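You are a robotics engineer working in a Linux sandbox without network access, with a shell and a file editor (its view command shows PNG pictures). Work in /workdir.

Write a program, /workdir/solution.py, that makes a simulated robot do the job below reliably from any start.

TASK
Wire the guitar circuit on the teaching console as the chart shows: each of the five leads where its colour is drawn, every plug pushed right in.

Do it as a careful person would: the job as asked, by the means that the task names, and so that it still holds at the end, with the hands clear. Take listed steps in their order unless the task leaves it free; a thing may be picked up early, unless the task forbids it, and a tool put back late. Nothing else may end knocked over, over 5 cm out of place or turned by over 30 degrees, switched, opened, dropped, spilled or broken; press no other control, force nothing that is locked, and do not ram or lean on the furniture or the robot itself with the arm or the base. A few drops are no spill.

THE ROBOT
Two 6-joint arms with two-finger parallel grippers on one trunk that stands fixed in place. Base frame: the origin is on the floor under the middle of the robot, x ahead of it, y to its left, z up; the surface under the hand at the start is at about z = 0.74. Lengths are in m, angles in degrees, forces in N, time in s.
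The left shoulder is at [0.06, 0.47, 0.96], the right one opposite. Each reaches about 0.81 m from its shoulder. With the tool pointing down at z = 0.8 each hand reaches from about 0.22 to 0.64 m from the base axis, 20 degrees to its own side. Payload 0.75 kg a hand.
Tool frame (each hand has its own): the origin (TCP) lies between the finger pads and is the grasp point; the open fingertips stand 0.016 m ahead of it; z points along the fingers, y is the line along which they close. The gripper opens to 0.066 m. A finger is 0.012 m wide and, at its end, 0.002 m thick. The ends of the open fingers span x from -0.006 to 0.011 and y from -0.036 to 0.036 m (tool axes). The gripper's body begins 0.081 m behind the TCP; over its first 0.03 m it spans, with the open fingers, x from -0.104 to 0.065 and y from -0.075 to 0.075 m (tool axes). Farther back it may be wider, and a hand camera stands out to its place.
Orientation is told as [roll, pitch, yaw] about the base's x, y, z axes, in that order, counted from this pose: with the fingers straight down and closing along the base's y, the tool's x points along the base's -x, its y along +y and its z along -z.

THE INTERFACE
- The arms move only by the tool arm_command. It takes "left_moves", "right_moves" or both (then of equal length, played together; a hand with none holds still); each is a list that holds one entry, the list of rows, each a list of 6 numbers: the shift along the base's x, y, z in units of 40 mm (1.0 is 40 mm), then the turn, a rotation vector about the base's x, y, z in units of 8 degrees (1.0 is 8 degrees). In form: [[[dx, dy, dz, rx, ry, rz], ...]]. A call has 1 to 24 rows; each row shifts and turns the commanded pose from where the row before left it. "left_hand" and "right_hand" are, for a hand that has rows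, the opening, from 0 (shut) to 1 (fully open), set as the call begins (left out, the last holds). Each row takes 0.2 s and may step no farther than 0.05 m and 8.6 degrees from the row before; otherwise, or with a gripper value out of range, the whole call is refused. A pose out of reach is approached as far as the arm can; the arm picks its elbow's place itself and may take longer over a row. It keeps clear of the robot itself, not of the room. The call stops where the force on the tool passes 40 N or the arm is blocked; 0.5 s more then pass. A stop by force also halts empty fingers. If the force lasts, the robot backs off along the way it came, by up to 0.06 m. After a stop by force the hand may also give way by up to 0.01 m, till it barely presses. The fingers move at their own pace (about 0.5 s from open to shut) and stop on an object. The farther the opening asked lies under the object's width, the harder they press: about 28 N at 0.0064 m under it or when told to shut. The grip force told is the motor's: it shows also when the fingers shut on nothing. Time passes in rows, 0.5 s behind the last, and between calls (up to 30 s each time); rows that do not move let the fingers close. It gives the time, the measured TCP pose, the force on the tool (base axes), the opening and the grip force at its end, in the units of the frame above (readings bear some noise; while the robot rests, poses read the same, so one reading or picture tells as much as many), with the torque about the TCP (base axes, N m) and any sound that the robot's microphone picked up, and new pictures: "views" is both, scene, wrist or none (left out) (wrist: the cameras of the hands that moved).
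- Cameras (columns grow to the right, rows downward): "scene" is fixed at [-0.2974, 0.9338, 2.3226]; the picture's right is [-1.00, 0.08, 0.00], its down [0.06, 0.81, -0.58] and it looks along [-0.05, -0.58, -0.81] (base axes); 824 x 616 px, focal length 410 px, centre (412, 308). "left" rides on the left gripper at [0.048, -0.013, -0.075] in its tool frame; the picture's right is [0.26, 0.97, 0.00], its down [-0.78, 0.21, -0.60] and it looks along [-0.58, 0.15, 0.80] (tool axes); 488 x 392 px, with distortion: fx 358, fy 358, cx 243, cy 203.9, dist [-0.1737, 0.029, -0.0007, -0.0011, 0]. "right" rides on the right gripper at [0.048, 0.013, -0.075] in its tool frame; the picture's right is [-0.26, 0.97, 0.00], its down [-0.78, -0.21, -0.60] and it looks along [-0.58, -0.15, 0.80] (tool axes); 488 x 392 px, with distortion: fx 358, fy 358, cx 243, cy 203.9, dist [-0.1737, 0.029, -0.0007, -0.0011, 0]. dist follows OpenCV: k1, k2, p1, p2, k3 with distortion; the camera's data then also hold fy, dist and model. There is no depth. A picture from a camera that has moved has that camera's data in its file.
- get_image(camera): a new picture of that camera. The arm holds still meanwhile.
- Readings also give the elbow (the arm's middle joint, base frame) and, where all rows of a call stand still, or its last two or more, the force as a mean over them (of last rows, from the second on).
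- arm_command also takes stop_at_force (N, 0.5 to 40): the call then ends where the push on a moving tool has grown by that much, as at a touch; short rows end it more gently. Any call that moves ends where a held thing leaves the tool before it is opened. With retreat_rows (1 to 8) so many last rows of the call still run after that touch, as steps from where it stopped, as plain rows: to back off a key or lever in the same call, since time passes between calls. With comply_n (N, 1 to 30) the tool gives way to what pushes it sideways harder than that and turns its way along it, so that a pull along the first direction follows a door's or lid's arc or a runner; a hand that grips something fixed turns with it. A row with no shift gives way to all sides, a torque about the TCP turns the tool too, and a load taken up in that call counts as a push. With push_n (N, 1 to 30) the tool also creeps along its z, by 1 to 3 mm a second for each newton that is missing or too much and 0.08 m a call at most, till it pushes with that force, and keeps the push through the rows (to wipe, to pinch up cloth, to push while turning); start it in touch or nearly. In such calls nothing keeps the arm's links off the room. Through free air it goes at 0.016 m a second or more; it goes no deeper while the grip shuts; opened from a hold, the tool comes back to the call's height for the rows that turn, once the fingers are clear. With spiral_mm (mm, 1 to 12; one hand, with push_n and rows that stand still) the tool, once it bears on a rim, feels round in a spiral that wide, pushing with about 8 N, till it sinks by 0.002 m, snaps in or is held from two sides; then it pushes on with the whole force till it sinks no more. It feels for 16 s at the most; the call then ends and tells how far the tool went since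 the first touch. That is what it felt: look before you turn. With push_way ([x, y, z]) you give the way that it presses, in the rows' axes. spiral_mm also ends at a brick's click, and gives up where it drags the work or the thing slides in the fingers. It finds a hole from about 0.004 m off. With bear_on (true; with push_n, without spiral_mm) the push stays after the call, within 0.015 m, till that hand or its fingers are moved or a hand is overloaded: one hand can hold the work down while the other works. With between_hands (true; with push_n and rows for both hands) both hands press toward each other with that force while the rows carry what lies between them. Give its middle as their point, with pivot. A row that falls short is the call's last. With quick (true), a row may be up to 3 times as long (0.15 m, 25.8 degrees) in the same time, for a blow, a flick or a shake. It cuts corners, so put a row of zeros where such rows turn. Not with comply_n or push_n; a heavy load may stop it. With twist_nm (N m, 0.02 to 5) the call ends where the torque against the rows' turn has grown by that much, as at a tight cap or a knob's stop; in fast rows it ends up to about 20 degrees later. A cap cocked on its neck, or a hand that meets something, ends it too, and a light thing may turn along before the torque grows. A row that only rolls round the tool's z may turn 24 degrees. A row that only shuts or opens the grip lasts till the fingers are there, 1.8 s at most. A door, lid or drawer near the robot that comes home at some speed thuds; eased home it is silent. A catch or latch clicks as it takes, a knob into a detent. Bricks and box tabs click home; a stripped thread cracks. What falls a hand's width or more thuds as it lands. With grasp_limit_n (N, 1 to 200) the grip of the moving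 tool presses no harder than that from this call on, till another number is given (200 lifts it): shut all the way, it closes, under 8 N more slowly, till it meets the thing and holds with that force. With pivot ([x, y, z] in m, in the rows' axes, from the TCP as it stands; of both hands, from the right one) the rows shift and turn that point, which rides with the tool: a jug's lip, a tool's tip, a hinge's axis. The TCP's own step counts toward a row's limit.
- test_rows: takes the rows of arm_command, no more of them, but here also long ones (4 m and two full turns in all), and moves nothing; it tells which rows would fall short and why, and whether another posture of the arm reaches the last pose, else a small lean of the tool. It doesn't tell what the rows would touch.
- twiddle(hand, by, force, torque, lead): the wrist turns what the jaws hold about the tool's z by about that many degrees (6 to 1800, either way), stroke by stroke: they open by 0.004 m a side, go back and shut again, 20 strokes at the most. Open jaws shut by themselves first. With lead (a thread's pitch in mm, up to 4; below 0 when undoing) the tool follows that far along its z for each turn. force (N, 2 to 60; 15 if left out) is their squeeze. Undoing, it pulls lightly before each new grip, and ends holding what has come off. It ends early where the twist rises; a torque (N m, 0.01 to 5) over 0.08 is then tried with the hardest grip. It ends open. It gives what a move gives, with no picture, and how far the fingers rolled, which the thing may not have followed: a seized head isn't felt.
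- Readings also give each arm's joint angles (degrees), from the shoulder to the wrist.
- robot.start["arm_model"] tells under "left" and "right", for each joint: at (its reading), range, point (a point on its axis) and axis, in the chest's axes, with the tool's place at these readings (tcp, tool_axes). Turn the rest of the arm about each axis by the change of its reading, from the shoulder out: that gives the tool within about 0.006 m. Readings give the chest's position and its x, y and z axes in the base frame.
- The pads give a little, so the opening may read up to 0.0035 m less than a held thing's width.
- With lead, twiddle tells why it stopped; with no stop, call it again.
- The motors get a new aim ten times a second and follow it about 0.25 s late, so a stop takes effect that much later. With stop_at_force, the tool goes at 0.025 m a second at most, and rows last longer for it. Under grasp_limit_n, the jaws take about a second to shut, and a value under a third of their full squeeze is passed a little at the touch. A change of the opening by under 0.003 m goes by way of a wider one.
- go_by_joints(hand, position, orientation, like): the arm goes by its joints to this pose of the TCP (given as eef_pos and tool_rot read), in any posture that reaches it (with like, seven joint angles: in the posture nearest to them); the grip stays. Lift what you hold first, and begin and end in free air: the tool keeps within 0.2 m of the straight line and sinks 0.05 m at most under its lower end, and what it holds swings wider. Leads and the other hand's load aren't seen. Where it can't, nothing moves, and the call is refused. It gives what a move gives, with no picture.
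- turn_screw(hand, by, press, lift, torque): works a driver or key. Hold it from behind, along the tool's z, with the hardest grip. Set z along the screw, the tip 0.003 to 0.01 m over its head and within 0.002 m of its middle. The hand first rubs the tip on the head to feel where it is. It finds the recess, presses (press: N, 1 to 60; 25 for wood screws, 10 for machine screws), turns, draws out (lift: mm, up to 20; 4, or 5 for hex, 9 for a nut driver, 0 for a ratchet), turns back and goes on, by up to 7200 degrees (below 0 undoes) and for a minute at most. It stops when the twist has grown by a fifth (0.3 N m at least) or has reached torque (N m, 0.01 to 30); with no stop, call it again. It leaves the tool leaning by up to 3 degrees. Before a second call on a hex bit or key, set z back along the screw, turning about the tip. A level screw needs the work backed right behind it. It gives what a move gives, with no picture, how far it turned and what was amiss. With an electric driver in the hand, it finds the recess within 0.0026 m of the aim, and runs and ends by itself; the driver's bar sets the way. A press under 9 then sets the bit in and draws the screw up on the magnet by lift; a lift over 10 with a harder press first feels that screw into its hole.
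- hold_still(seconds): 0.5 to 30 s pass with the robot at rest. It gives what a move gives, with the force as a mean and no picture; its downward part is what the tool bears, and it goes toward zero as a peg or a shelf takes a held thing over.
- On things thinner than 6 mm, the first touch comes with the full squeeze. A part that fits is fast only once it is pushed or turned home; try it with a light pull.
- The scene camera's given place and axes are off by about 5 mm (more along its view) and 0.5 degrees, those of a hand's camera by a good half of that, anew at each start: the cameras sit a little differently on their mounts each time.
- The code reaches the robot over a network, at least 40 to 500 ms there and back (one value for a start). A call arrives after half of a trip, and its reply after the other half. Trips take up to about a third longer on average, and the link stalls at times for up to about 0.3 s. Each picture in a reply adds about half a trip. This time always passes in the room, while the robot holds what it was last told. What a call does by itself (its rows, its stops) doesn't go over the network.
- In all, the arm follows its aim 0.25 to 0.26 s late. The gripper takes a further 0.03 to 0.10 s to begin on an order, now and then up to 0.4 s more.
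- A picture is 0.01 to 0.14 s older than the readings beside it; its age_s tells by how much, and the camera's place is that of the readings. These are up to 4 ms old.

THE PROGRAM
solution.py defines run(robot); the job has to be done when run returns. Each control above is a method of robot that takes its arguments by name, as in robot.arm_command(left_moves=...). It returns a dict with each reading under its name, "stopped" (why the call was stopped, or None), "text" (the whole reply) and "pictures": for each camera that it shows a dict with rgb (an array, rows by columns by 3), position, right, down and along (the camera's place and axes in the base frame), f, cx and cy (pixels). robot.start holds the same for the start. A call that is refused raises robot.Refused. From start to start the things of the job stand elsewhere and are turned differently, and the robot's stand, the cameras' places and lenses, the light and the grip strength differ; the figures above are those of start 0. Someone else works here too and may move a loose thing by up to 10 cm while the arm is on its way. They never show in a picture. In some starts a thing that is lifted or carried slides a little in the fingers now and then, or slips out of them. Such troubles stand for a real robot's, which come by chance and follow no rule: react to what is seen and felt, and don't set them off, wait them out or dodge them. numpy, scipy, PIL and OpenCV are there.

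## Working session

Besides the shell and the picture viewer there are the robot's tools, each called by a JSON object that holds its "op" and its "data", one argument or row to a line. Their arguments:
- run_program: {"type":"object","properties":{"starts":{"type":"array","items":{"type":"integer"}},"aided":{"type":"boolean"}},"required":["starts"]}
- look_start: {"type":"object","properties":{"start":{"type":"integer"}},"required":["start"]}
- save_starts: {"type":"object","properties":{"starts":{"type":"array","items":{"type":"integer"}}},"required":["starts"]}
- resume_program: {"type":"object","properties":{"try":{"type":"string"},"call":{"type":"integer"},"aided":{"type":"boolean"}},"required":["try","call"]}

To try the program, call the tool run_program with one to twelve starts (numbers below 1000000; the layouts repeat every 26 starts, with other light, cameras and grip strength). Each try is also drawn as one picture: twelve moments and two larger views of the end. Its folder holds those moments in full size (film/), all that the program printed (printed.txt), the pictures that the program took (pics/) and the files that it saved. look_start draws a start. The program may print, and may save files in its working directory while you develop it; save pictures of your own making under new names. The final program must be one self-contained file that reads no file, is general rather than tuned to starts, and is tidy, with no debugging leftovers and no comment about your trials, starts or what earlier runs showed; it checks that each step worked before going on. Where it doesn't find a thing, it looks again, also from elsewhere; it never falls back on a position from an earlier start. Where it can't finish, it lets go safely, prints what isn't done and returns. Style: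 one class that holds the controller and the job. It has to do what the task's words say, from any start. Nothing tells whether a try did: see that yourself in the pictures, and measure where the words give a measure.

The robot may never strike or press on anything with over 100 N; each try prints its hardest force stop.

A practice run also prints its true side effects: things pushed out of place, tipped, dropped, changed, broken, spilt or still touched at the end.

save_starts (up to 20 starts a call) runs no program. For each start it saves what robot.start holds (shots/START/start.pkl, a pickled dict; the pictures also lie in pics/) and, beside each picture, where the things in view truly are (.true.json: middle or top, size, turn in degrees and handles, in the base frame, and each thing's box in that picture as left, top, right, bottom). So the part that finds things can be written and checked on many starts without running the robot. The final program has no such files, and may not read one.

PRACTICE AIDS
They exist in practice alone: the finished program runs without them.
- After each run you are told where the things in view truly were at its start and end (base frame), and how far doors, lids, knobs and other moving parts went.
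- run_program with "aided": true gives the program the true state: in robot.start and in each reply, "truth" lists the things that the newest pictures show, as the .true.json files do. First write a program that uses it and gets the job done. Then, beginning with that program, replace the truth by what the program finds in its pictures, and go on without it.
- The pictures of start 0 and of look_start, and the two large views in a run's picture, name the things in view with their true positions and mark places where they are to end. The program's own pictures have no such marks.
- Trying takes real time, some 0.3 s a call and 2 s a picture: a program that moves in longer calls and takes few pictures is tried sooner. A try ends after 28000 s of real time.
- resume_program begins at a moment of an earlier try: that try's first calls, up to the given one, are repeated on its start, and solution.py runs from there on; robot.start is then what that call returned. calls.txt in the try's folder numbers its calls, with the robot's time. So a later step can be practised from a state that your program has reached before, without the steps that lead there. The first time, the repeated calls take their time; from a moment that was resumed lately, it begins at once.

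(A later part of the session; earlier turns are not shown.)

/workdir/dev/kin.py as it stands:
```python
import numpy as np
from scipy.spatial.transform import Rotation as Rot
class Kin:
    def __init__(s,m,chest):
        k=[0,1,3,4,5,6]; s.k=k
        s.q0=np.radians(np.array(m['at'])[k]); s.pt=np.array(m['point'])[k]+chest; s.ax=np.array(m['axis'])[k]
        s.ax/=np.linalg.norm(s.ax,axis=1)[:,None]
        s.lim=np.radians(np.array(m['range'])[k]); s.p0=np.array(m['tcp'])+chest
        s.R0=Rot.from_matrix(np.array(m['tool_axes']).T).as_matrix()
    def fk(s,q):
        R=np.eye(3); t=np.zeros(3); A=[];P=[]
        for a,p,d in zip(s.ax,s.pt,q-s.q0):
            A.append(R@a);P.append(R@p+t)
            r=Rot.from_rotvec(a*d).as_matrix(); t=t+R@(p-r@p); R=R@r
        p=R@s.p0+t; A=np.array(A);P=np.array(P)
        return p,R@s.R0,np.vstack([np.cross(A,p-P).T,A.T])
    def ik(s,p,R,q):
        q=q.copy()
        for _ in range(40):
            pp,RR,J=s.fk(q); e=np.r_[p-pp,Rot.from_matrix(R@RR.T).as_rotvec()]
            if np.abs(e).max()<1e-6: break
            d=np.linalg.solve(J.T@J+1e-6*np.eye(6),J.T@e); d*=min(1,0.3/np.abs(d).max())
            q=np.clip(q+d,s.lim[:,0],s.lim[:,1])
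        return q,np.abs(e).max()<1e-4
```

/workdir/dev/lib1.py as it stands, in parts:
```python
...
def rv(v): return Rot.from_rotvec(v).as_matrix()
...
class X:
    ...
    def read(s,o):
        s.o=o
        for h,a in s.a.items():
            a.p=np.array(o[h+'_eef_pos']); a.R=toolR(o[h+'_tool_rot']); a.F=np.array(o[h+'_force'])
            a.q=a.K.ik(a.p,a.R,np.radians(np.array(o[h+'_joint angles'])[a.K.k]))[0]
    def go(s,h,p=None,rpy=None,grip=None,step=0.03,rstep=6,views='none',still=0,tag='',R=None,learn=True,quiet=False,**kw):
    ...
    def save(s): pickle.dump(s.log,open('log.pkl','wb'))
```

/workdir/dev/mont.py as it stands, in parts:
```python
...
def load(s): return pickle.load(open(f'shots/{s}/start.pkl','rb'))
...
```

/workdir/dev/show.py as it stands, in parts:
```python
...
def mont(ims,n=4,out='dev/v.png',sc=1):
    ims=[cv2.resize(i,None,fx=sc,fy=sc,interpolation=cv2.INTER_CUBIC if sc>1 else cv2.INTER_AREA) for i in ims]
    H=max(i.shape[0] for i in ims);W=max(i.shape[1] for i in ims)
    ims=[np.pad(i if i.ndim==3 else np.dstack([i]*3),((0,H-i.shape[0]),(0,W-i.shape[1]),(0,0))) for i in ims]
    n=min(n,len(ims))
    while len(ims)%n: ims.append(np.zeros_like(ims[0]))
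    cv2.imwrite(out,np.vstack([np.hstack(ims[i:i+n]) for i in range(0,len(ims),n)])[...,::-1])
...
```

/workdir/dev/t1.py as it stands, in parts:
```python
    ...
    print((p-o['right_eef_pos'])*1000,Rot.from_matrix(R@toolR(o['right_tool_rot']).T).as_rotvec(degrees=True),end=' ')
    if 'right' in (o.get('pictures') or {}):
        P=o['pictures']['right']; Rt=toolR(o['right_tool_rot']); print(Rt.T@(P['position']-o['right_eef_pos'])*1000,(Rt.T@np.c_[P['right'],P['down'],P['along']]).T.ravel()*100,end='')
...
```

View /workdir/dev/v.png

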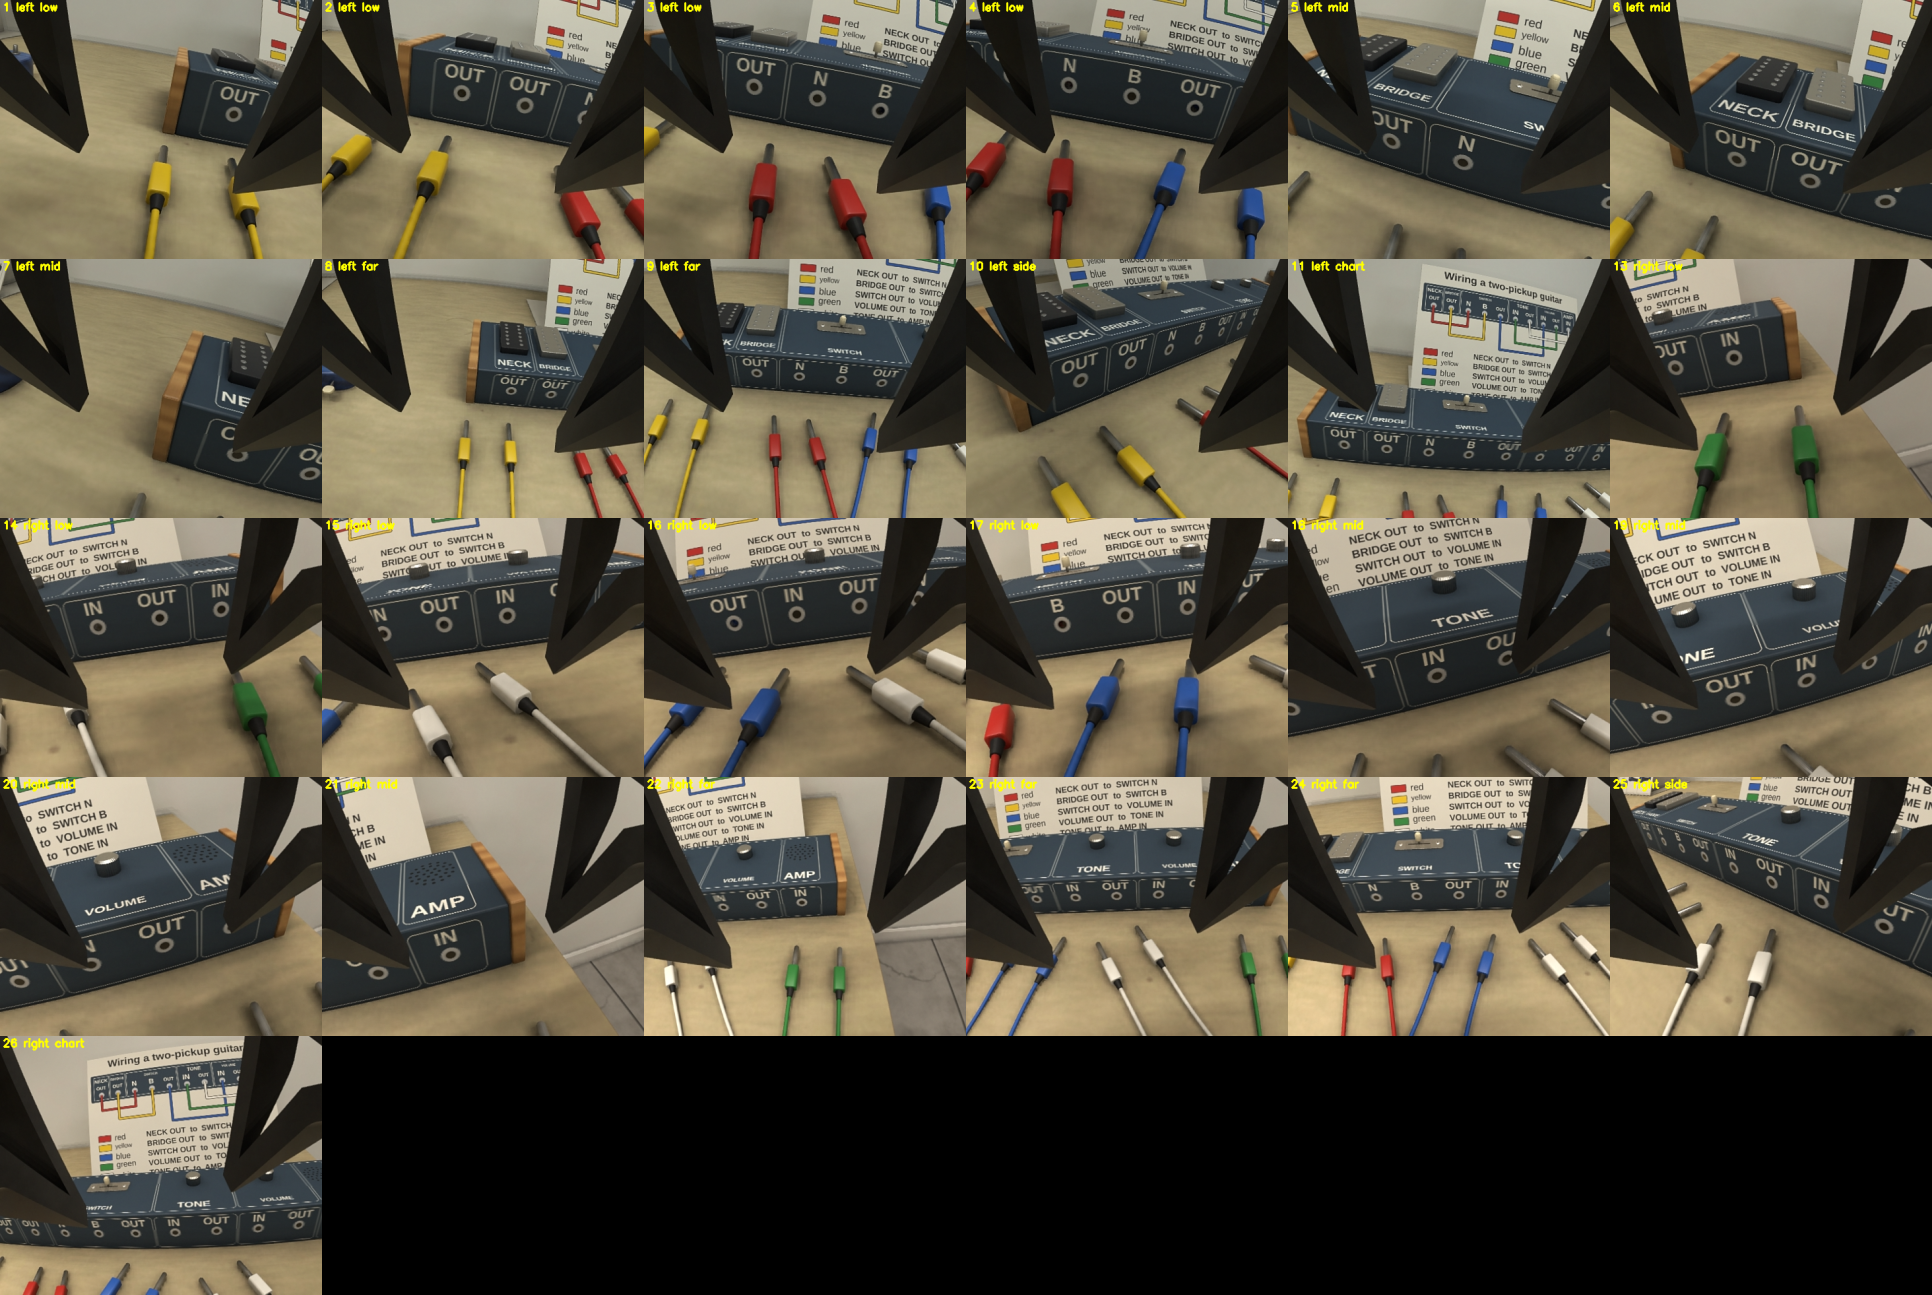

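```bash
cd /workdir; cat > dev/cam.py <<'E'
import numpy as np,cv2
from scipy.spatial.transform import Rotation as Rot
def project(pic,R,t,X):
    Y=(X-t)@R; z=np.maximum(Y[...,2],1e-3); x=Y[...,0]/z; y=Y[...,1]/z
    k1,k2,p1,p2,k3=pic['dist']; r2=np.minimum(x*x+y*y,2.0); d=1+r2*(k1+r2*(k2+r2*k3))
    return np.stack([pic['f']*(x*d+2*p1*x*y+p2*(r2+2*x*x))+pic['cx'],pic['fy']*(y*d+p1*(r2+2*y*y)+2*p2*x*y)+pic['cy']],-1)
def rays(pic,uv):
    K=np.array([[pic['f'],0,pic['cx']],[0,pic['fy'],pic['cy']],[0,0,1]])
    xy=cv2.undistortPointsIter(np.asarray(uv,float).reshape(-1,1,2),K,np.asarray(pic['dist']),None,None,(3,20,1e-6))[:,0]
    return np.c_[xy,np.ones(len(xy))]
def pose(pic): return Rot.from_matrix(np.c_[pic['right'],pic['down'],pic['along']]).as_matrix(),np.array(pic['position'])
def warp(im,uv,border=0): return cv2.remap(im,uv[...,0].astype('f4'),uv[...,1].astype('f4'),cv2.INTER_LINEAR,borderValue=border)
E
cat > dev/c1.py <<'E'
import sys; sys.path.insert(0,'dev')
from cam import *; from show import *
from scipy.optimize import least_squares
from scipy import ndimage as ndi
np.set_printoptions(suppress=True,precision=2,linewidth=200)
L=pickle.load(open('runs/007_start11/log.pkl','rb'))
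V=[(i,l['h'],l['o']['pictures'][l['h']],l['o']) for i,l in enumerate(L) if l['o'].get('pictures')]
ims=[];RG={}
for i,h,P,o in V:
    R,t=pose(P); ys=np.arange(0.3,-0.4,-0.0005); zs=np.arange(0.83,0.70,-0.0005)
    G=np.stack(np.broadcast_arrays(0.555,ys[None],zs[:,None]),-1); uv=project(P,R,t,G)
    im=warp(P['rgb'],uv); g=im[...,0].astype('f4'); best=np.full(g.shape,-1,'f4')
    for sc in(0.8,1,1.25):
        r=np.hypot(*np.mgrid[-22:23,-22:23])*0.5/sc; T=np.clip(np.minimum(r-3.2,5.8-r)+.5,0,1).astype('f4'); k=int(22-18*sc); T=cv2.GaussianBlur(T,(0,0),1)[k:45-k,k:45-k]
        m=cv2.matchTemplate(g,T,cv2.TM_CCOEFF_NORMED); best=np.maximum(best,np.pad(m,T.shape[0]//2,constant_values=-1))
    pk=np.argwhere((best==ndi.maximum_filter(best,25))&(best>0.62))
    RG[i]=[(uv[a,b],G[a,b],best[a,b]) for a,b in pk]
    for a,b in pk: cv2.circle(im,(b,a),16,(255,0,0)); cv2.putText(im,f'{best[a,b]:.2f}',(b-15,a+30),0,.4,(255,255,0))
    ims.append(lab(im,str(i),False))
pickle.dump(RG,open('dev/rg.pkl','wb'))
mont(ims,3,sc=0.47)
E
python3 dev/c1.py
```

```text
(no output)
```

View /workdir/dev/v.png

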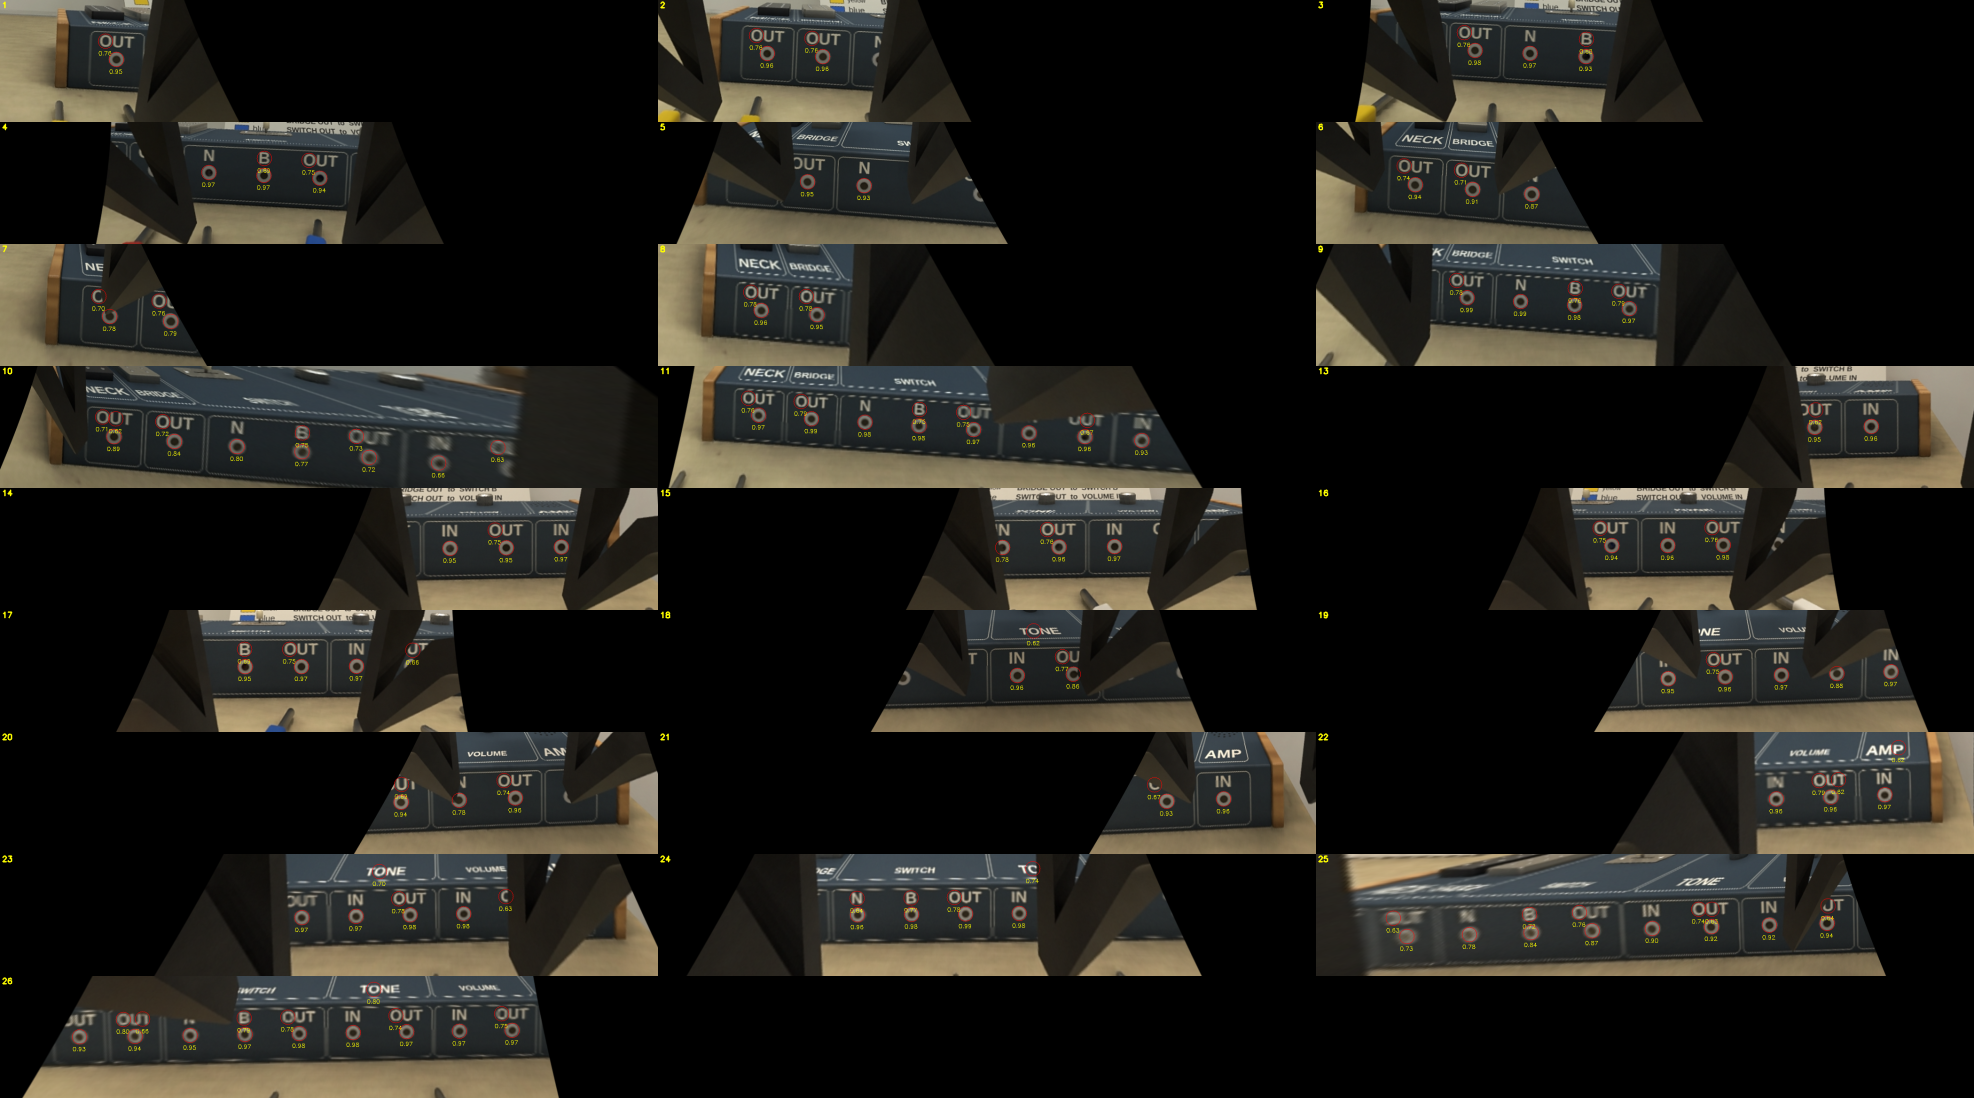

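```bash
cd /workdir; cat > dev/c2.py <<'E'
import sys; sys.path.insert(0,'dev')
from cam import *; from show import *
L=pickle.load(open('runs/007_start11/log.pkl','rb')); L5=pickle.load(open('runs/005_start0/log.pkl','rb'))
def crop(l,h,x,y,w=70): 
    im=cv2.rotate(l['o']['pictures'][h]['rgb'],cv2.ROTATE_180); im=np.pad(im,((w,w),(w,w),(0,0)))
    return cv2.convertScaleAbs(cv2.resize(im[y:y+2*w,x:x+2*w],(420,420),interpolation=cv2.INTER_CUBIC),alpha=1.3)
mont([crop(L[10],'left',250,310),crop(L[16],'right',375,270),crop(L[3],'left',305,300),crop(L5[12],'left',320,285),crop(L5[7],'right',240,215,85),crop(L5[9],'right',240,215,85),crop(L[3],'left',262,135,50),crop(L[21],'right',185,295,50)],4)
E
python3 dev/c2.py
```

```text
(no output)
```

View /workdir/dev/v.png

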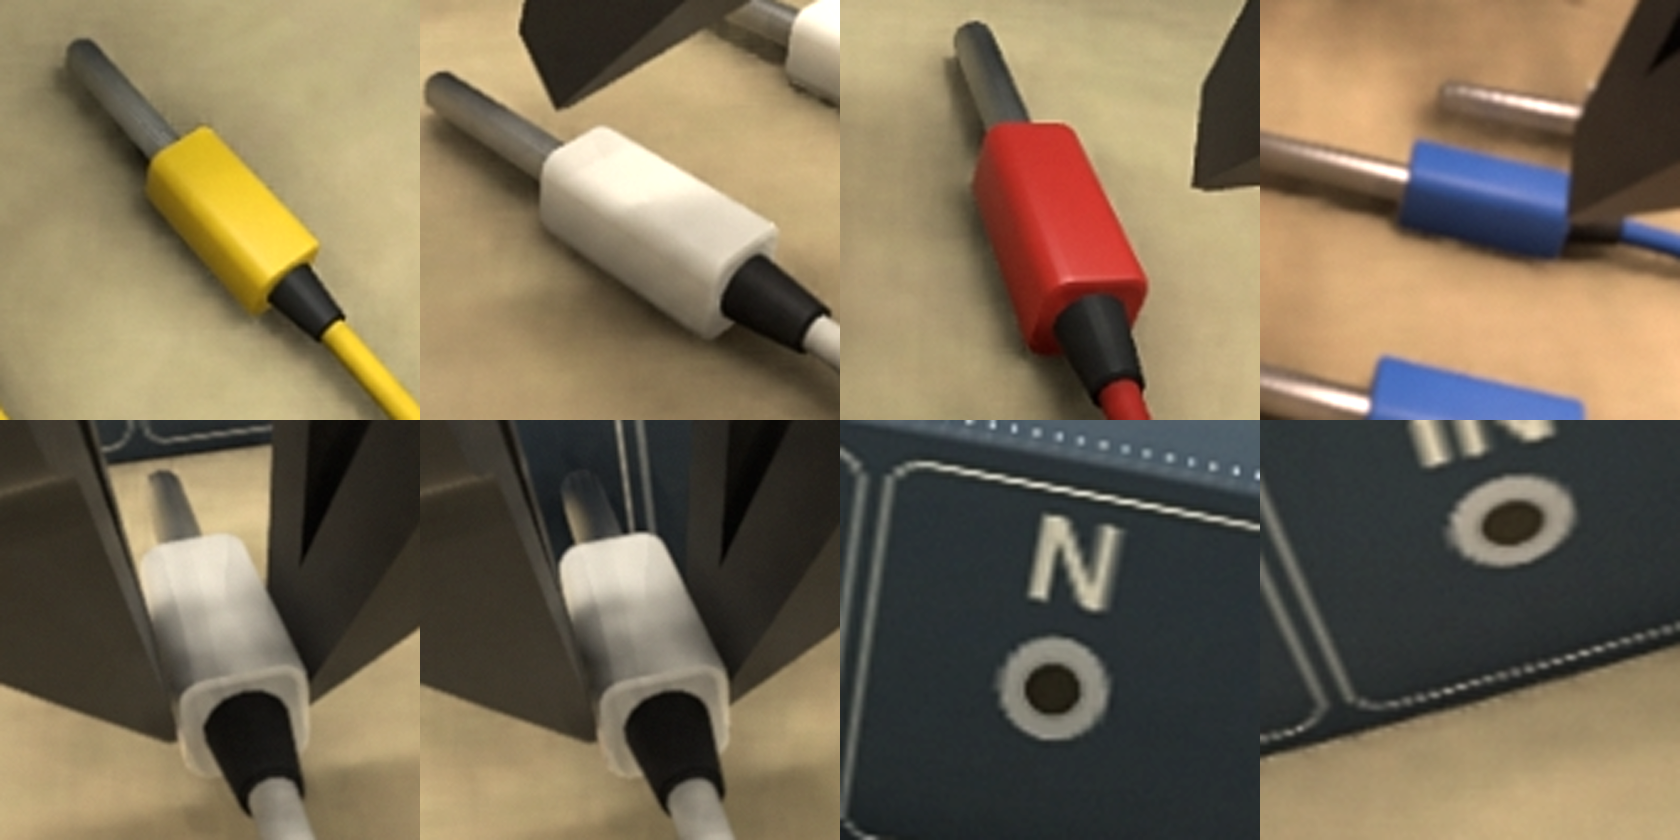

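```bash
cd /workdir; cat > dev/c3.py <<'E'
import sys; sys.path.insert(0,'dev')
from cam import *; from show import *; from lib1 import toolR,rv,lg
from scipy.optimize import least_squares
from scipy import ndimage as ndi
import json
np.set_printoptions(suppress=True,precision=2,linewidth=200)
L=pickle.load(open('runs/007_start11/log.pkl','rb')); RG=pickle.load(open('dev/rg.pkl','rb'))
V=[(i,l['h'],l['o']['pictures'][l['h']],l['o']) for i,l in enumerate(L) if l['o'].get('pictures')]
T={}
for i,h,P,o in V:
    for t in o['truth']:
        if 'plug' in t['name']: T[(t['name'][:-5],round(t['centre'][1],2))]=t
PL=[(k[0],np.array(t['centre']),np.radians(t['yaw']+90)) for k,t in T.items()]; print(len(PL))
def verts(s):
    b0,b1,rc,ch,r0,r1,rp,tc,hw=s
    a=np.radians(np.arange(0,360,15)); circ=np.c_[np.cos(a),np.sin(a)]
    a2=np.concatenate([np.radians(np.linspace(0,90,5)+90*k) for k in range(4)]); cc=np.c_[np.cos(a2),np.sin(a2)]; sg=np.repeat([[1,1],[-1,1],[-1,-1],[1,-1]],5,0)
    sq=lambda i:sg*(hw-rc)+cc*(rc-i)
    ring=lambda x,yz:np.c_[np.full(len(yz),x),yz]
    return [np.vstack([ring(b1,circ*rp),ring(34-tc,circ*rp),ring(34,circ*(rp-tc))])/1e3,np.vstack([ring(b0,sq(ch)),ring(b0+ch,sq(0)),ring(b1-ch,sq(0)),ring(b1,sq(ch))])/1e3,np.vstack([ring(b0,circ*r0),ring(-34,circ*r1)])/1e3]
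S0=np.array([-22,5,2.,0.7,4.7,3,3.17,1,6.5])
def cons(c,k): 
    k=np.asarray(k); return np.stack([c[0]-np.sin(c[2])*(4.5-k)*c[3],c[1]+np.cos(c[2])*(4.5-k)*c[3],0.74+c[4]+0*k],-1)
first={1:0,2:0,3:1,4:2,5:1,6:0,8:0,9:1,11:0,13:8,14:7,15:6,16:4,17:3,18:5,19:5,20:6,21:8,22:7,23:4,24:2,26:0,10:0,25:3,7:None}
RO=[]
for n,(i,h,P,o) in enumerate(V):
    r=sorted([r for r in RG[i] if r[2]>0.835],key=lambda r:-r[1][1])
    for e in r: RO.append((n,first[i]+round((r[0][1][1]-e[1][1])/0.061),e[0]))
def cams(x): 
    return [(rv(x[6*n:6*n+3])@pose(v[2])[0],np.array(v[3][v[1]+'_eef_pos'])+x[6*n+3:6*n+6]+rv(x[6*n:6*n+3])@(pose(v[2])[1]-v[3][v[1]+'_eef_pos'])) for n,v in enumerate(V)]
N=len(V)*6
def plugs(x): return [(rv([0,0,p[2]+x[N+14+3*k+2]]),np.r_[p[1][:2]+x[N+14+3*k:N+14+3*k+2],0.7465]) for k,p in enumerate(PL)]
BO=[]
for n,(i,h,P,o) in enumerate(V):
    hsv=cv2.cvtColor(P['rgb'],cv2.COLOR_RGB2HSV).astype(int); H,Sa,Va=hsv.transpose(2,0,1); R,t=pose(P)
    M=dict(red=((H<6)|(H>172))&(Sa>140),yellow=(abs(H-24)<6)&(Sa>185),blue=(abs(H-112)<10)&(Sa>120)&(Va>70),green=(abs(H-58)<15)&(Sa>110))
    for k,(c,p,yw) in enumerate(PL):
        if c=='white': continue
        X=p+rv([0,0,yw])@[-.0085,0,0]; u=project(P,R,t,X); d=np.linalg.norm(X-t); w=int(358*.007/d)|1
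        m=cv2.morphologyEx((M[c]&(Va>50)).astype('u1'),cv2.MORPH_OPEN,np.ones((w,w),'u1')); nn,lb,st,ce=cv2.connectedComponentsWithStats(m)
        for j in range(1,nn):
            x,y,ww,hh,ar=st[j]
            if np.linalg.norm(ce[j]-u)<358*.022/d and x>2 and y>2 and x+ww<486 and y+hh<390 and ar>0.75*(358/d)**2*.013*.027: BO.append((n,k,ce[j]))
print(len(RO),len(BO)); EO=[]
def res(x):
    C=cams(x); Pp=plugs(x); r=[x[:N]/np.tile([.1,.1,.1,.01,.01,.01],len(V)),x[N+14:]/np.tile([.0003,.0003,.005],len(PL))*3,(x[N+5:N+14]-S0)/np.array([5,5,2,1,2,2,1,1,.3])]
    r+=[(project(V[n][2],*C[n],cons(x[N:N+5],k))-u)*3 for n,k,u in RO]
    if not EO: r+=[(project(V[n][2],*C[n],Pp[k][1]+Pp[k][0]@[-.0085,0,0])-u)*.5 for n,k,u in BO]
    W=np.vstack(verts(x[N+5:N+14]))
    for n,k,ia,ib,al,u,nr in EO:
        X=(W[ia]*(1-al[:,None])+W[ib]*al[:,None])@Pp[k][0].T+Pp[k][1]; r.append(((project(V[n][2],*C[n],X)-u)*nr).sum(1)*.5)
    return np.concatenate(r)
def gn(x,it):
    for _ in range(it):
        r=res(x); J=np.stack([(res(x+np.eye(len(x))[j]*1e-6)-r)/1e-6 for j in range(len(x))],1); w=1/np.sqrt(1+(r/1.0)**2/2); w[:N+3*len(PL)+9]=1
        x=x-np.linalg.lstsq(J*w[:,None],r*w,rcond=None)[0]
    return x
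x=np.r_[np.zeros(N),0.55,-0.05,0,0.058,0.028,S0,np.zeros(3*len(PL))]; x=gn(x,6); print(x[N:N+5]*1000,np.median(abs(res(x))))
for rng_ in(5,3,2,2):
    C=cams(x);Pp=plugs(x);Ws=verts(x[N+5:N+14]); EO.clear(); ims=[]
    for n,(i,h,P,o) in enumerate(V):
        im=cv2.GaussianBlur(P['rgb'].astype('f4'),(0,0),.6); dr=cv2.resize(P['rgb'],None,fx=2,fy=2)
        for k in range(len(PL)):
            U=[project(P,*C[n],W@Pp[k][0].T+Pp[k][1]) for W in Ws]; A=np.vstack(U)
            if A.min()<5 or A[:,0].max()>482 or A[:,1].max()>386 or (PL[k][0]!='white' and not any(b[:2]==(n,k) for b in BO)): continue
            if np.median(warp(im,U[1][None]).max(-1))<70: continue
            Hs=[cv2.convexHull(u.astype('f4'),returnPoints=False)[:,0] for u in U]; off=np.cumsum([0]+[len(u) for u in U]); E=[]
            for pi in range(3):
                u=U[pi];hh=Hs[pi]; cen=u.mean(0); Lc=np.r_[0,np.cumsum(np.linalg.norm(u[np.roll(hh,-1)]-u[hh],axis=1))]
                for s in np.arange(0,Lc[-1],3):
                    e=np.searchsorted(Lc,s,'right')-1; a,b=hh[e],hh[(e+1)%len(hh)]; al=(s-Lc[e])/(Lc[e+1]-Lc[e]); p=u[a]*(1-al)+u[b]*al; d=u[b]-u[a]; nr=np.array([d[1],-d[0]])/np.linalg.norm(d)
                    if pi<2 and cv2.pointPolygonTest(U[pi+1][Hs[pi+1]].astype('f4'),tuple(p),True)>-2: continue
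                    ss=np.arange(-rng_-1,rng_+1.01,.25); pr=warp(im,(p+ss[:,None]*nr)[None])[0]; g=np.linalg.norm(pr[4:]-pr[:-4],axis=1); j=g.argmax()
                    if g[j]>8 and 0<j<len(g)-1: q=p+ss[j+2]*nr; E.append((a+off[pi],b+off[pi],al,q,nr))
                cv2.polylines(dr,[((u[hh]*2+.5)*16).astype(int)],True,(0,255,255),1,cv2.LINE_AA,4)
            if E: EO.append((n,k,*[np.array(z) for z in zip(*E)]))
        ims.append(lab(dr,str(i)))
    x=gn(x,2); print(x[N:N+5]*1000,x[N+5:N+14],np.median(abs(res(x))))
for n,v in enumerate(V): print(v[0],v[1],np.degrees(x[6*n:6*n+3]),x[6*n+3:6*n+6]*1000,sum(e[0]==n for e in EO))
pickle.dump((cams(x),x[N:N+5],[v[0] for v in V]),open('dev/ba.pkl','wb'))
mont([ims[k][350:] for k in(2,9,14,15)],2)
E
time python3 dev/c3.py
```

```text
10
80 15
[539.7  -59.79  -0.71  55.07  30.47] 0.14065790390509392
[538.43 -60.1   -1.04  55.05  33.27] [-24.31   3.28   2.55   1.09   4.91   3.04   2.92   2.9    6.24] 0.2886038287381457
[538.37 -60.16  -1.75  55.03  33.38] [-24.04   2.41   2.42   0.22   4.72   3.07   2.99   2.7    6.25] 0.21492302126259216
[538.24 -60.16  -1.97  55.    33.26] [-24.     1.96   2.45  -0.24   4.61   3.12   3.02   2.73   6.29] 0.17597142923435266
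[538.22 -60.18  -2.28  54.97  33.3 ] [-24.09   2.12   2.61  -0.17   4.64   3.1    3.04   2.8    6.24] 0.17714664552091797
1 left [ 0.29 -0.06  1.34] [ 0.54  1.77 -0.03] 0
2 left [-2.32  0.35  2.44] [-2.56  0.57 -2.43] 2
3 left [-2.39  0.37  2.26] [-2.15  0.37 -4.11] 2
4 left [-2.37  1.4   1.58] [-1.86  0.32 -1.83] 0
5 left [-2.22  1.02  1.56] [-2.09 -1.67 -0.97] 0
6 left [-2.56  0.78  1.88] [-1.26 -1.09 -1.04] 0
7 left [-0. -0. -0.] [-0. -0.  0.] 0
8 left [-1.97  0.17  2.22] [-4.39 -6.94 -0.38] 2
9 left [-2.48 -0.39  1.4 ] [-7.66 -3.55 -5.64] 3
10 left [-2.53 -0.07  1.95] [ 0.45 -2.28 -0.18] 0
11 left [-2.47  1.98  1.43] [-1.94 -0.75 -0.06] 0
13 right [ 0.08 -0.51 -2.89] [-4.73 -8.52  1.55] 0
14 right [ 0.09  0.03 -2.08] [-1.79 -9.85  1.47] 1
15 right [-0.62 -0.72 -2.74] [-1.43 -8.11 -1.28] 2
16 right [-0.11  0.62 -1.31] [ -1.9  -10.42   0.63] 1
17 right [-0.39  0.03 -2.3 ] [-1.54 -7.54 -1.64] 1
18 right [-0.86  0.57 -2.65] [-2.38 -3.63  0.82] 0
19 right [ 0.7  1.  -1.2] [-4.52 -6.39  3.04] 0
20 right [ 0.69  0.99 -1.55] [-5.04 -5.85  3.62] 0
21 right [ 1.16  1.04 -1.33] [-5.11 -5.73  3.57] 0
22 right [ 1.09  0.29 -1.23] [-8.07 -1.21  1.97] 1
23 right [ 0.97  1.15 -0.66] [-4.88 -6.16  2.2 ] 3
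24 right [ 0.43  1.65 -0.21] [-3.13 -6.48  3.  ] 3
25 right [ 0.84  0.11 -1.16] [-2.48 -6.1   4.26] 2
26 right [-0.02  1.86 -1.18] [-3.01 -7.43  1.32] 0
real	1m14.617s
user	1m15.224s
sys	0m0.511s
```

View /workdir/dev/v.png

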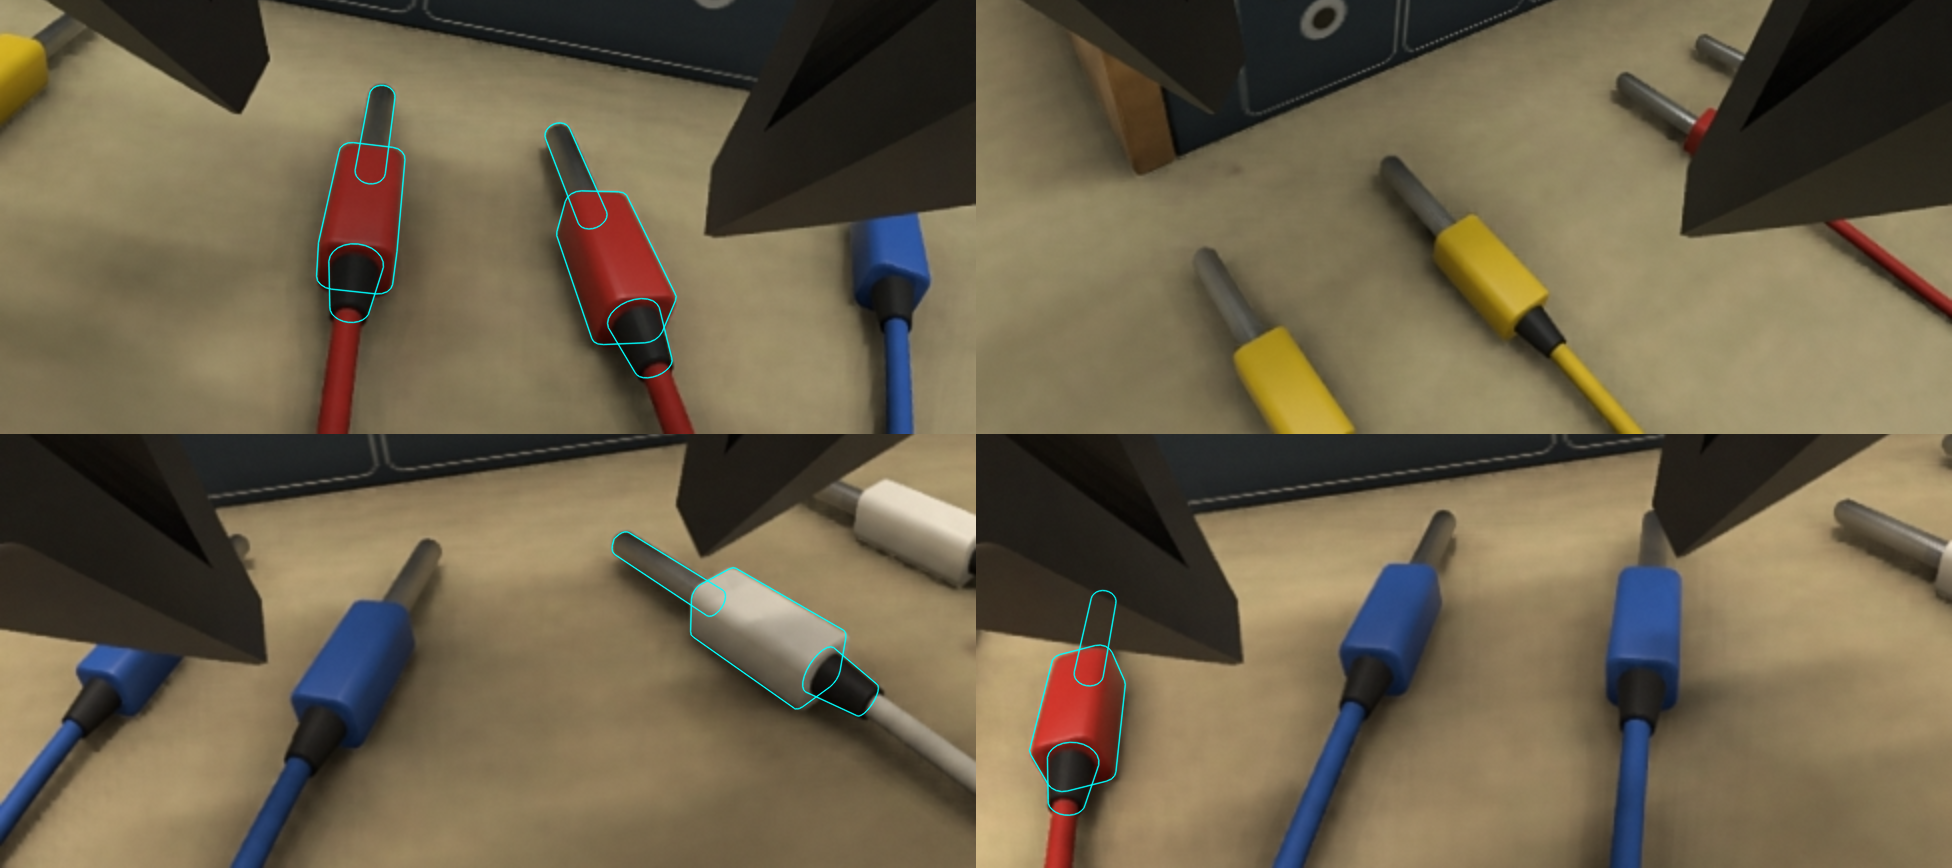

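```bash
cd /workdir; sed -i 's/ar>0.75\*/ar>0.5*/; s/(abs(H-24)<6)&(Sa>185)/(abs(H-23)<7)\&(Sa>165)/; s/<358\*.022\/d/<358*.028\/d/; s/S0=np.array(\[-22,5,2.,0.7,4.7,3,3.17,1,6.5\])/S0=np.array([-24,2,2.5,0.5,4.7,3.1,3.1,2.5,6.25])/; s/\[-.0085,0,0\]/[-.011,0,0]/g; s/0.7465\]/0.7463]/' dev/c3.py; python3 dev/c3.py | cut -c1-150 | awk 'NR<=6 || NR%2==0'
cat > dev/c4.py <<'E'
import sys; sys.path.insert(0,'dev')
from cam import *; from show import *; from lib1 import rv
C,c,ids=pickle.load(open('dev/ba.pkl','rb')); L=pickle.load(open('runs/007_start11/log.pkl','rb'))
Rc=rv([0,0,c[2]]); o=np.array([c[0],c[1],0.74]); out=[]
for i,y0,y1 in((2,.30,.14),(4,.16,0),(16,.05,-.11),(13,-.14,-.30)):
    P=L[i]['o']['pictures'][L[i]['h']]; ys=np.arange(y0,y1-1e-6,-.0002); zs=np.arange(.07,-.00501,-.0002)
    G=np.stack(np.broadcast_arrays(0,ys[None],zs[:,None]),-1)@Rc.T+o; im=cv2.convertScaleAbs(warp(P['rgb'],project(P,*C[ids.index(i)],G)),alpha=1.5)
    for z in range(0,70,5): cv2.putText(im,str(z),(0,int((70-z)*5)+4),0,.35,(255,255,0)); im[(70-z)*5,18::12]=(255,0,0)
    for y in range(int(y1*1e3)//10*10+10,int(y0*1e3),10): X=int((y0*1e3-y)*5); im[12::12,X]=(255,0,0); cv2.putText(im,str(y),(X-12,10),0,.35,(255,255,0))
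    out.append(im)
mont(out,2)
E
python3 dev/c4.py
```

```text
10
80 37
[537.57 -59.81  -3.07  55.02  28.23] 0.22073738368715015
[537.74 -59.81  -2.06  54.99  31.59] [-25.22   2.58   2.94   1.37   5.08   3.18   2.82   4.21   6.25] 0.3303046654367229
[537.81 -59.82  -1.24  54.98  32.85] [-24.92   2.06   2.73   0.64   4.91   3.08   3.03   3.51   6.3 ] 0.23630636774843689
[538.05 -59.86  -1.19  54.99  32.95] [-24.45   1.71   2.63  -0.03   4.75   3.09   3.07   3.35   6.31] 0.196710115098106
1 left [-2.45  0.43  2.78] [-2.29  1.16 -1.98] 2
3 left [-2.36  0.46  2.46] [-2.48  0.25 -4.25] 2
5 left [-2.22  1.1   1.62] [-2.06 -1.36 -1.32] 0
7 left [ 0. -0. -0.] [ 0. -0.  0.] 0
9 left [-2.33  0.27  1.57] [-6.24 -4.02 -4.01] 5
11 left [-2.47  2.05  1.49] [-1.82 -0.55 -0.26] 0
14 right [ 0.15 -0.13 -1.8 ] [ -1.78 -10.22   0.76] 1
16 right [-0.32  1.35 -1.79] [-2.71 -9.14  2.02] 2
18 right [-0.79  0.63 -2.51] [-2.32 -3.51  0.56] 0
20 right [ 0.65  1.01 -1.53] [-4.8  -5.53  3.26] 0
22 right [ 1.13  0.69 -0.89] [-5.95 -1.99  2.38] 3
24 right [ 0.01  1.26 -0.5 ] [-3.93 -4.13  1.34] 5
26 right [-0.02  1.9  -1.12] [-2.78 -7.29  1.03] 0
```

View /workdir/dev/v.png

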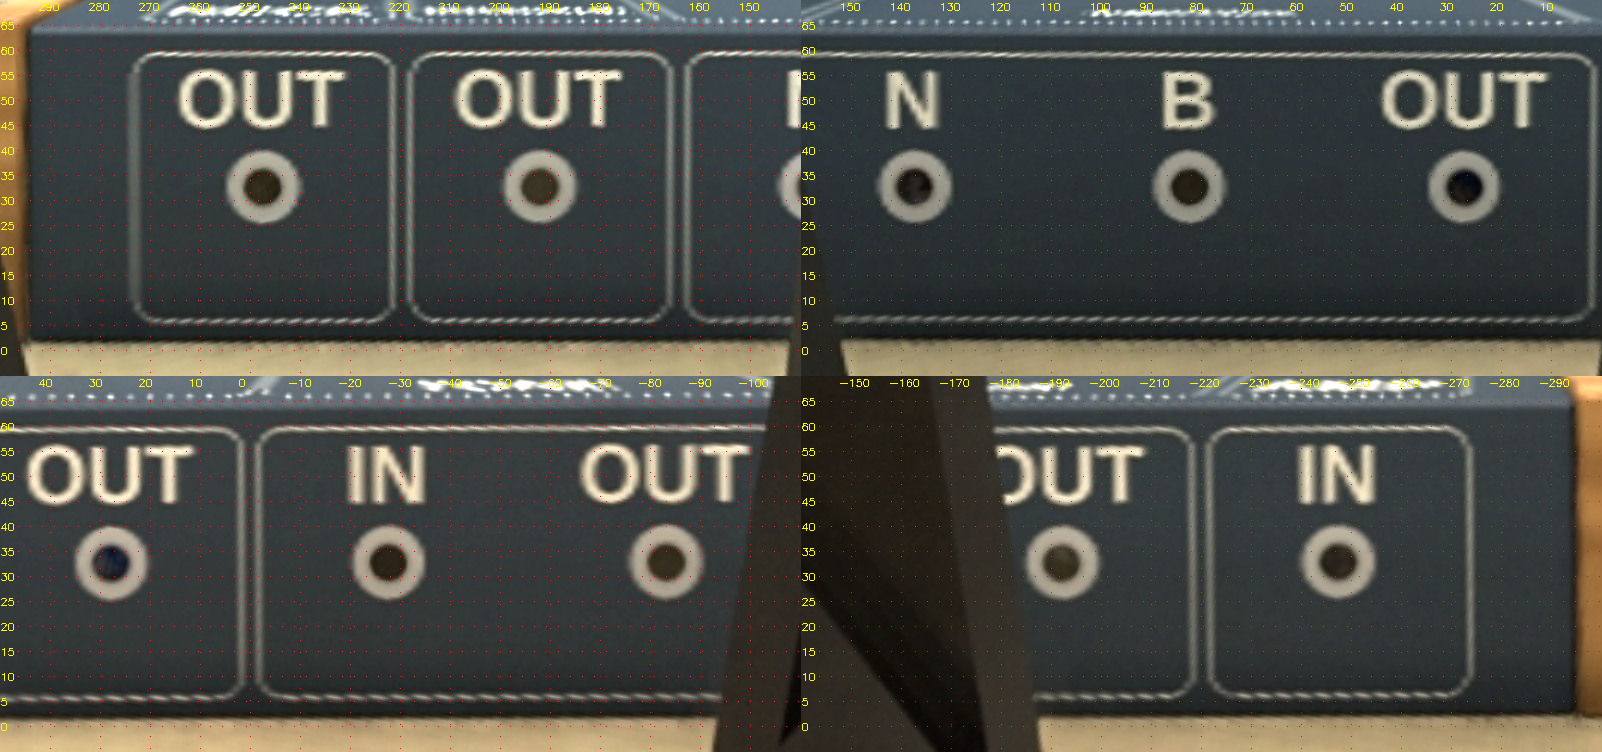

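```bash
cd /workdir; cat > dev/t5.py <<'E'
import sys; sys.path.insert(0,'dev')
from cam import *; from show import *; import json
ims=[]
for s in range(26):
    T={}
    for c in('scene','left','right'):
        for t in json.load(open(f'shots/{s}/pics/000_{c}.true.json'))['things']: T[(t['name'],tuple(t['centre']))]=t
    P=[t for t in T.values() if 'plug' in t['name']]
    def seg(t): a=np.radians(t['yaw']+90); return np.array(t['centre'][:2])+np.linspace(-.024,.002,8)[:,None]*[np.cos(a),np.sin(a)]
    md=min(np.linalg.norm(seg(a)[:,None]-seg(b)[None],axis=-1).min() for a in P for b in P if a is not b)
    print(s,f'{md*1e3:.0f}',[(t['name'][0],t['centre'],t['yaw'],t['tilt'],t['foot_top_z']) for t in P if t['centre'][2]>0.7475 or t['tilt']<88],end='; ')
    if s in(6,10,16,23):
        d=pickle.load(open(f'shots/{s}/start.pkl','rb'))
        for c in('left','right'):
            p=d['pictures'][c]; y0={6:.05,10:-.08,16:.08,23:.12}[s]
            G=np.stack(np.broadcast_arrays(np.arange(.54,.30,-.0005)[:,None],np.arange(y0+.12,y0-.12,-.0005)[None],.746),-1)
            ims.append(lab(warp(p['rgb'],project(p,*pose(p),G)),f'{s}{c}',False))
mont(ims,4,sc=.8)
E
python3 dev/t5.py
```

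```text
0 36 []; 1 46 []; 2 53 []; 3 38 []; 4 44 []; 5 45 []; 6 33 []; 7 36 [('g', [0.395, -0.257, 0.747], -135.0, 85, [0.737, 0.756]), ('w', [0.452, -0.138, 0.747], -98.0, 87, [0.738, 0.755])]; 8 47 []; 9 53 []; 10 35 []; 11 44 []; 12 54 []; 13 39 []; 14 48 []; 15 47 []; 16 48 [('r', [0.435, 0.144, 0.748], 107.0, 93, [0.74, 0.756])]; 17 40 []; 18 39 []; 19 52 []; 20 50 []; 21 38 []; 22 42 []; 23 49 []; 24 53 []; 25 44 []; 
```

View /workdir/dev/v.png

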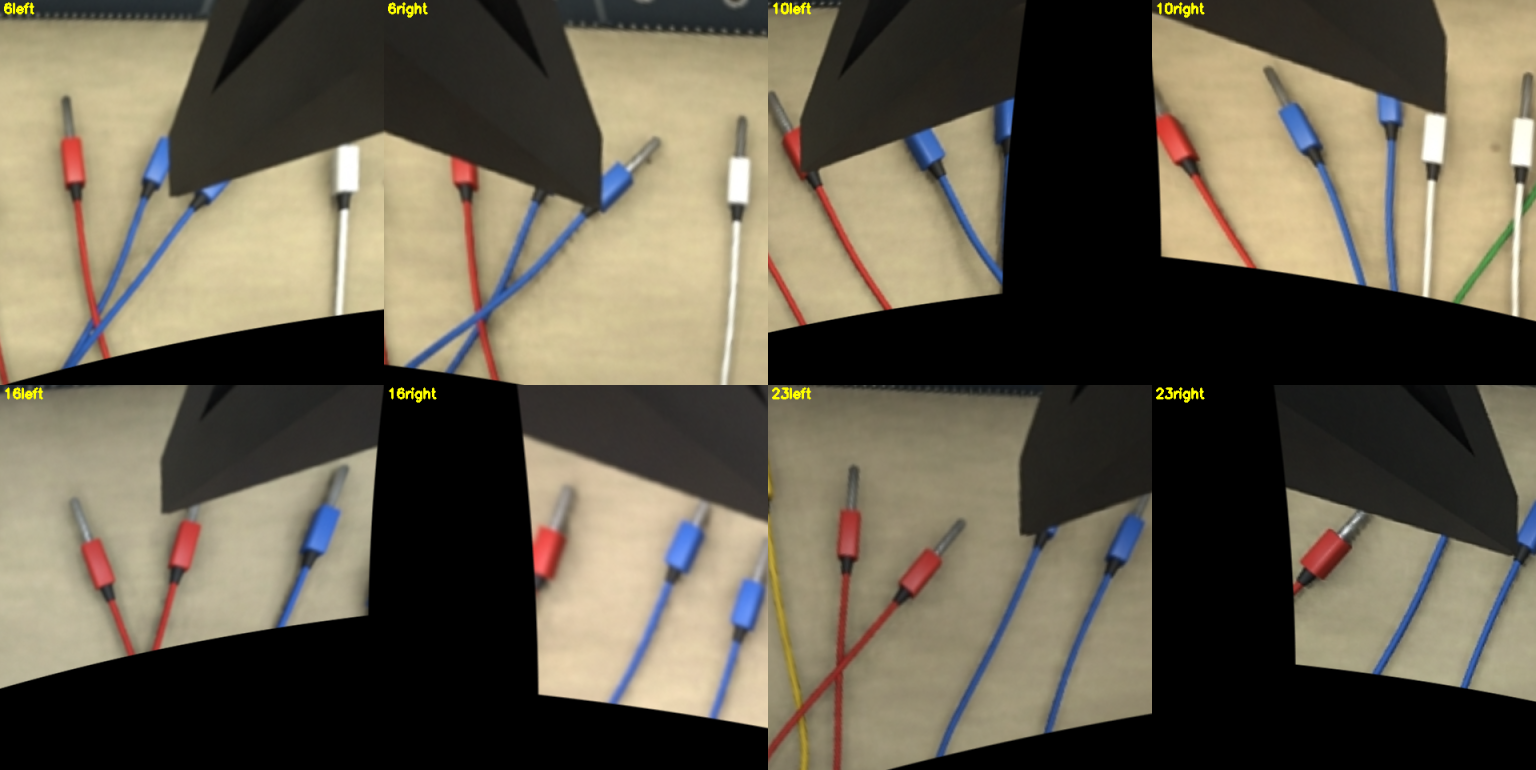

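```bash
cd /workdir; cat dev/lib1.py dev/kin.py > solution.py; cat >> solution.py <<'E'
def run(robot):
    x=X(robot)
    try:
        for h,sg in(('left',1),('right',-1)):
            x.go(h,[0.36,sg*0.35,1.12],[0,-65,sg*10],quiet=True)
            for g in(1,.75,.5,.35,.19,0): x.go(h,grip=g,still=4,views='wrist',tag=str(g),quiet=True)
    finally: x.save()
E
```

```text
(no output)
```

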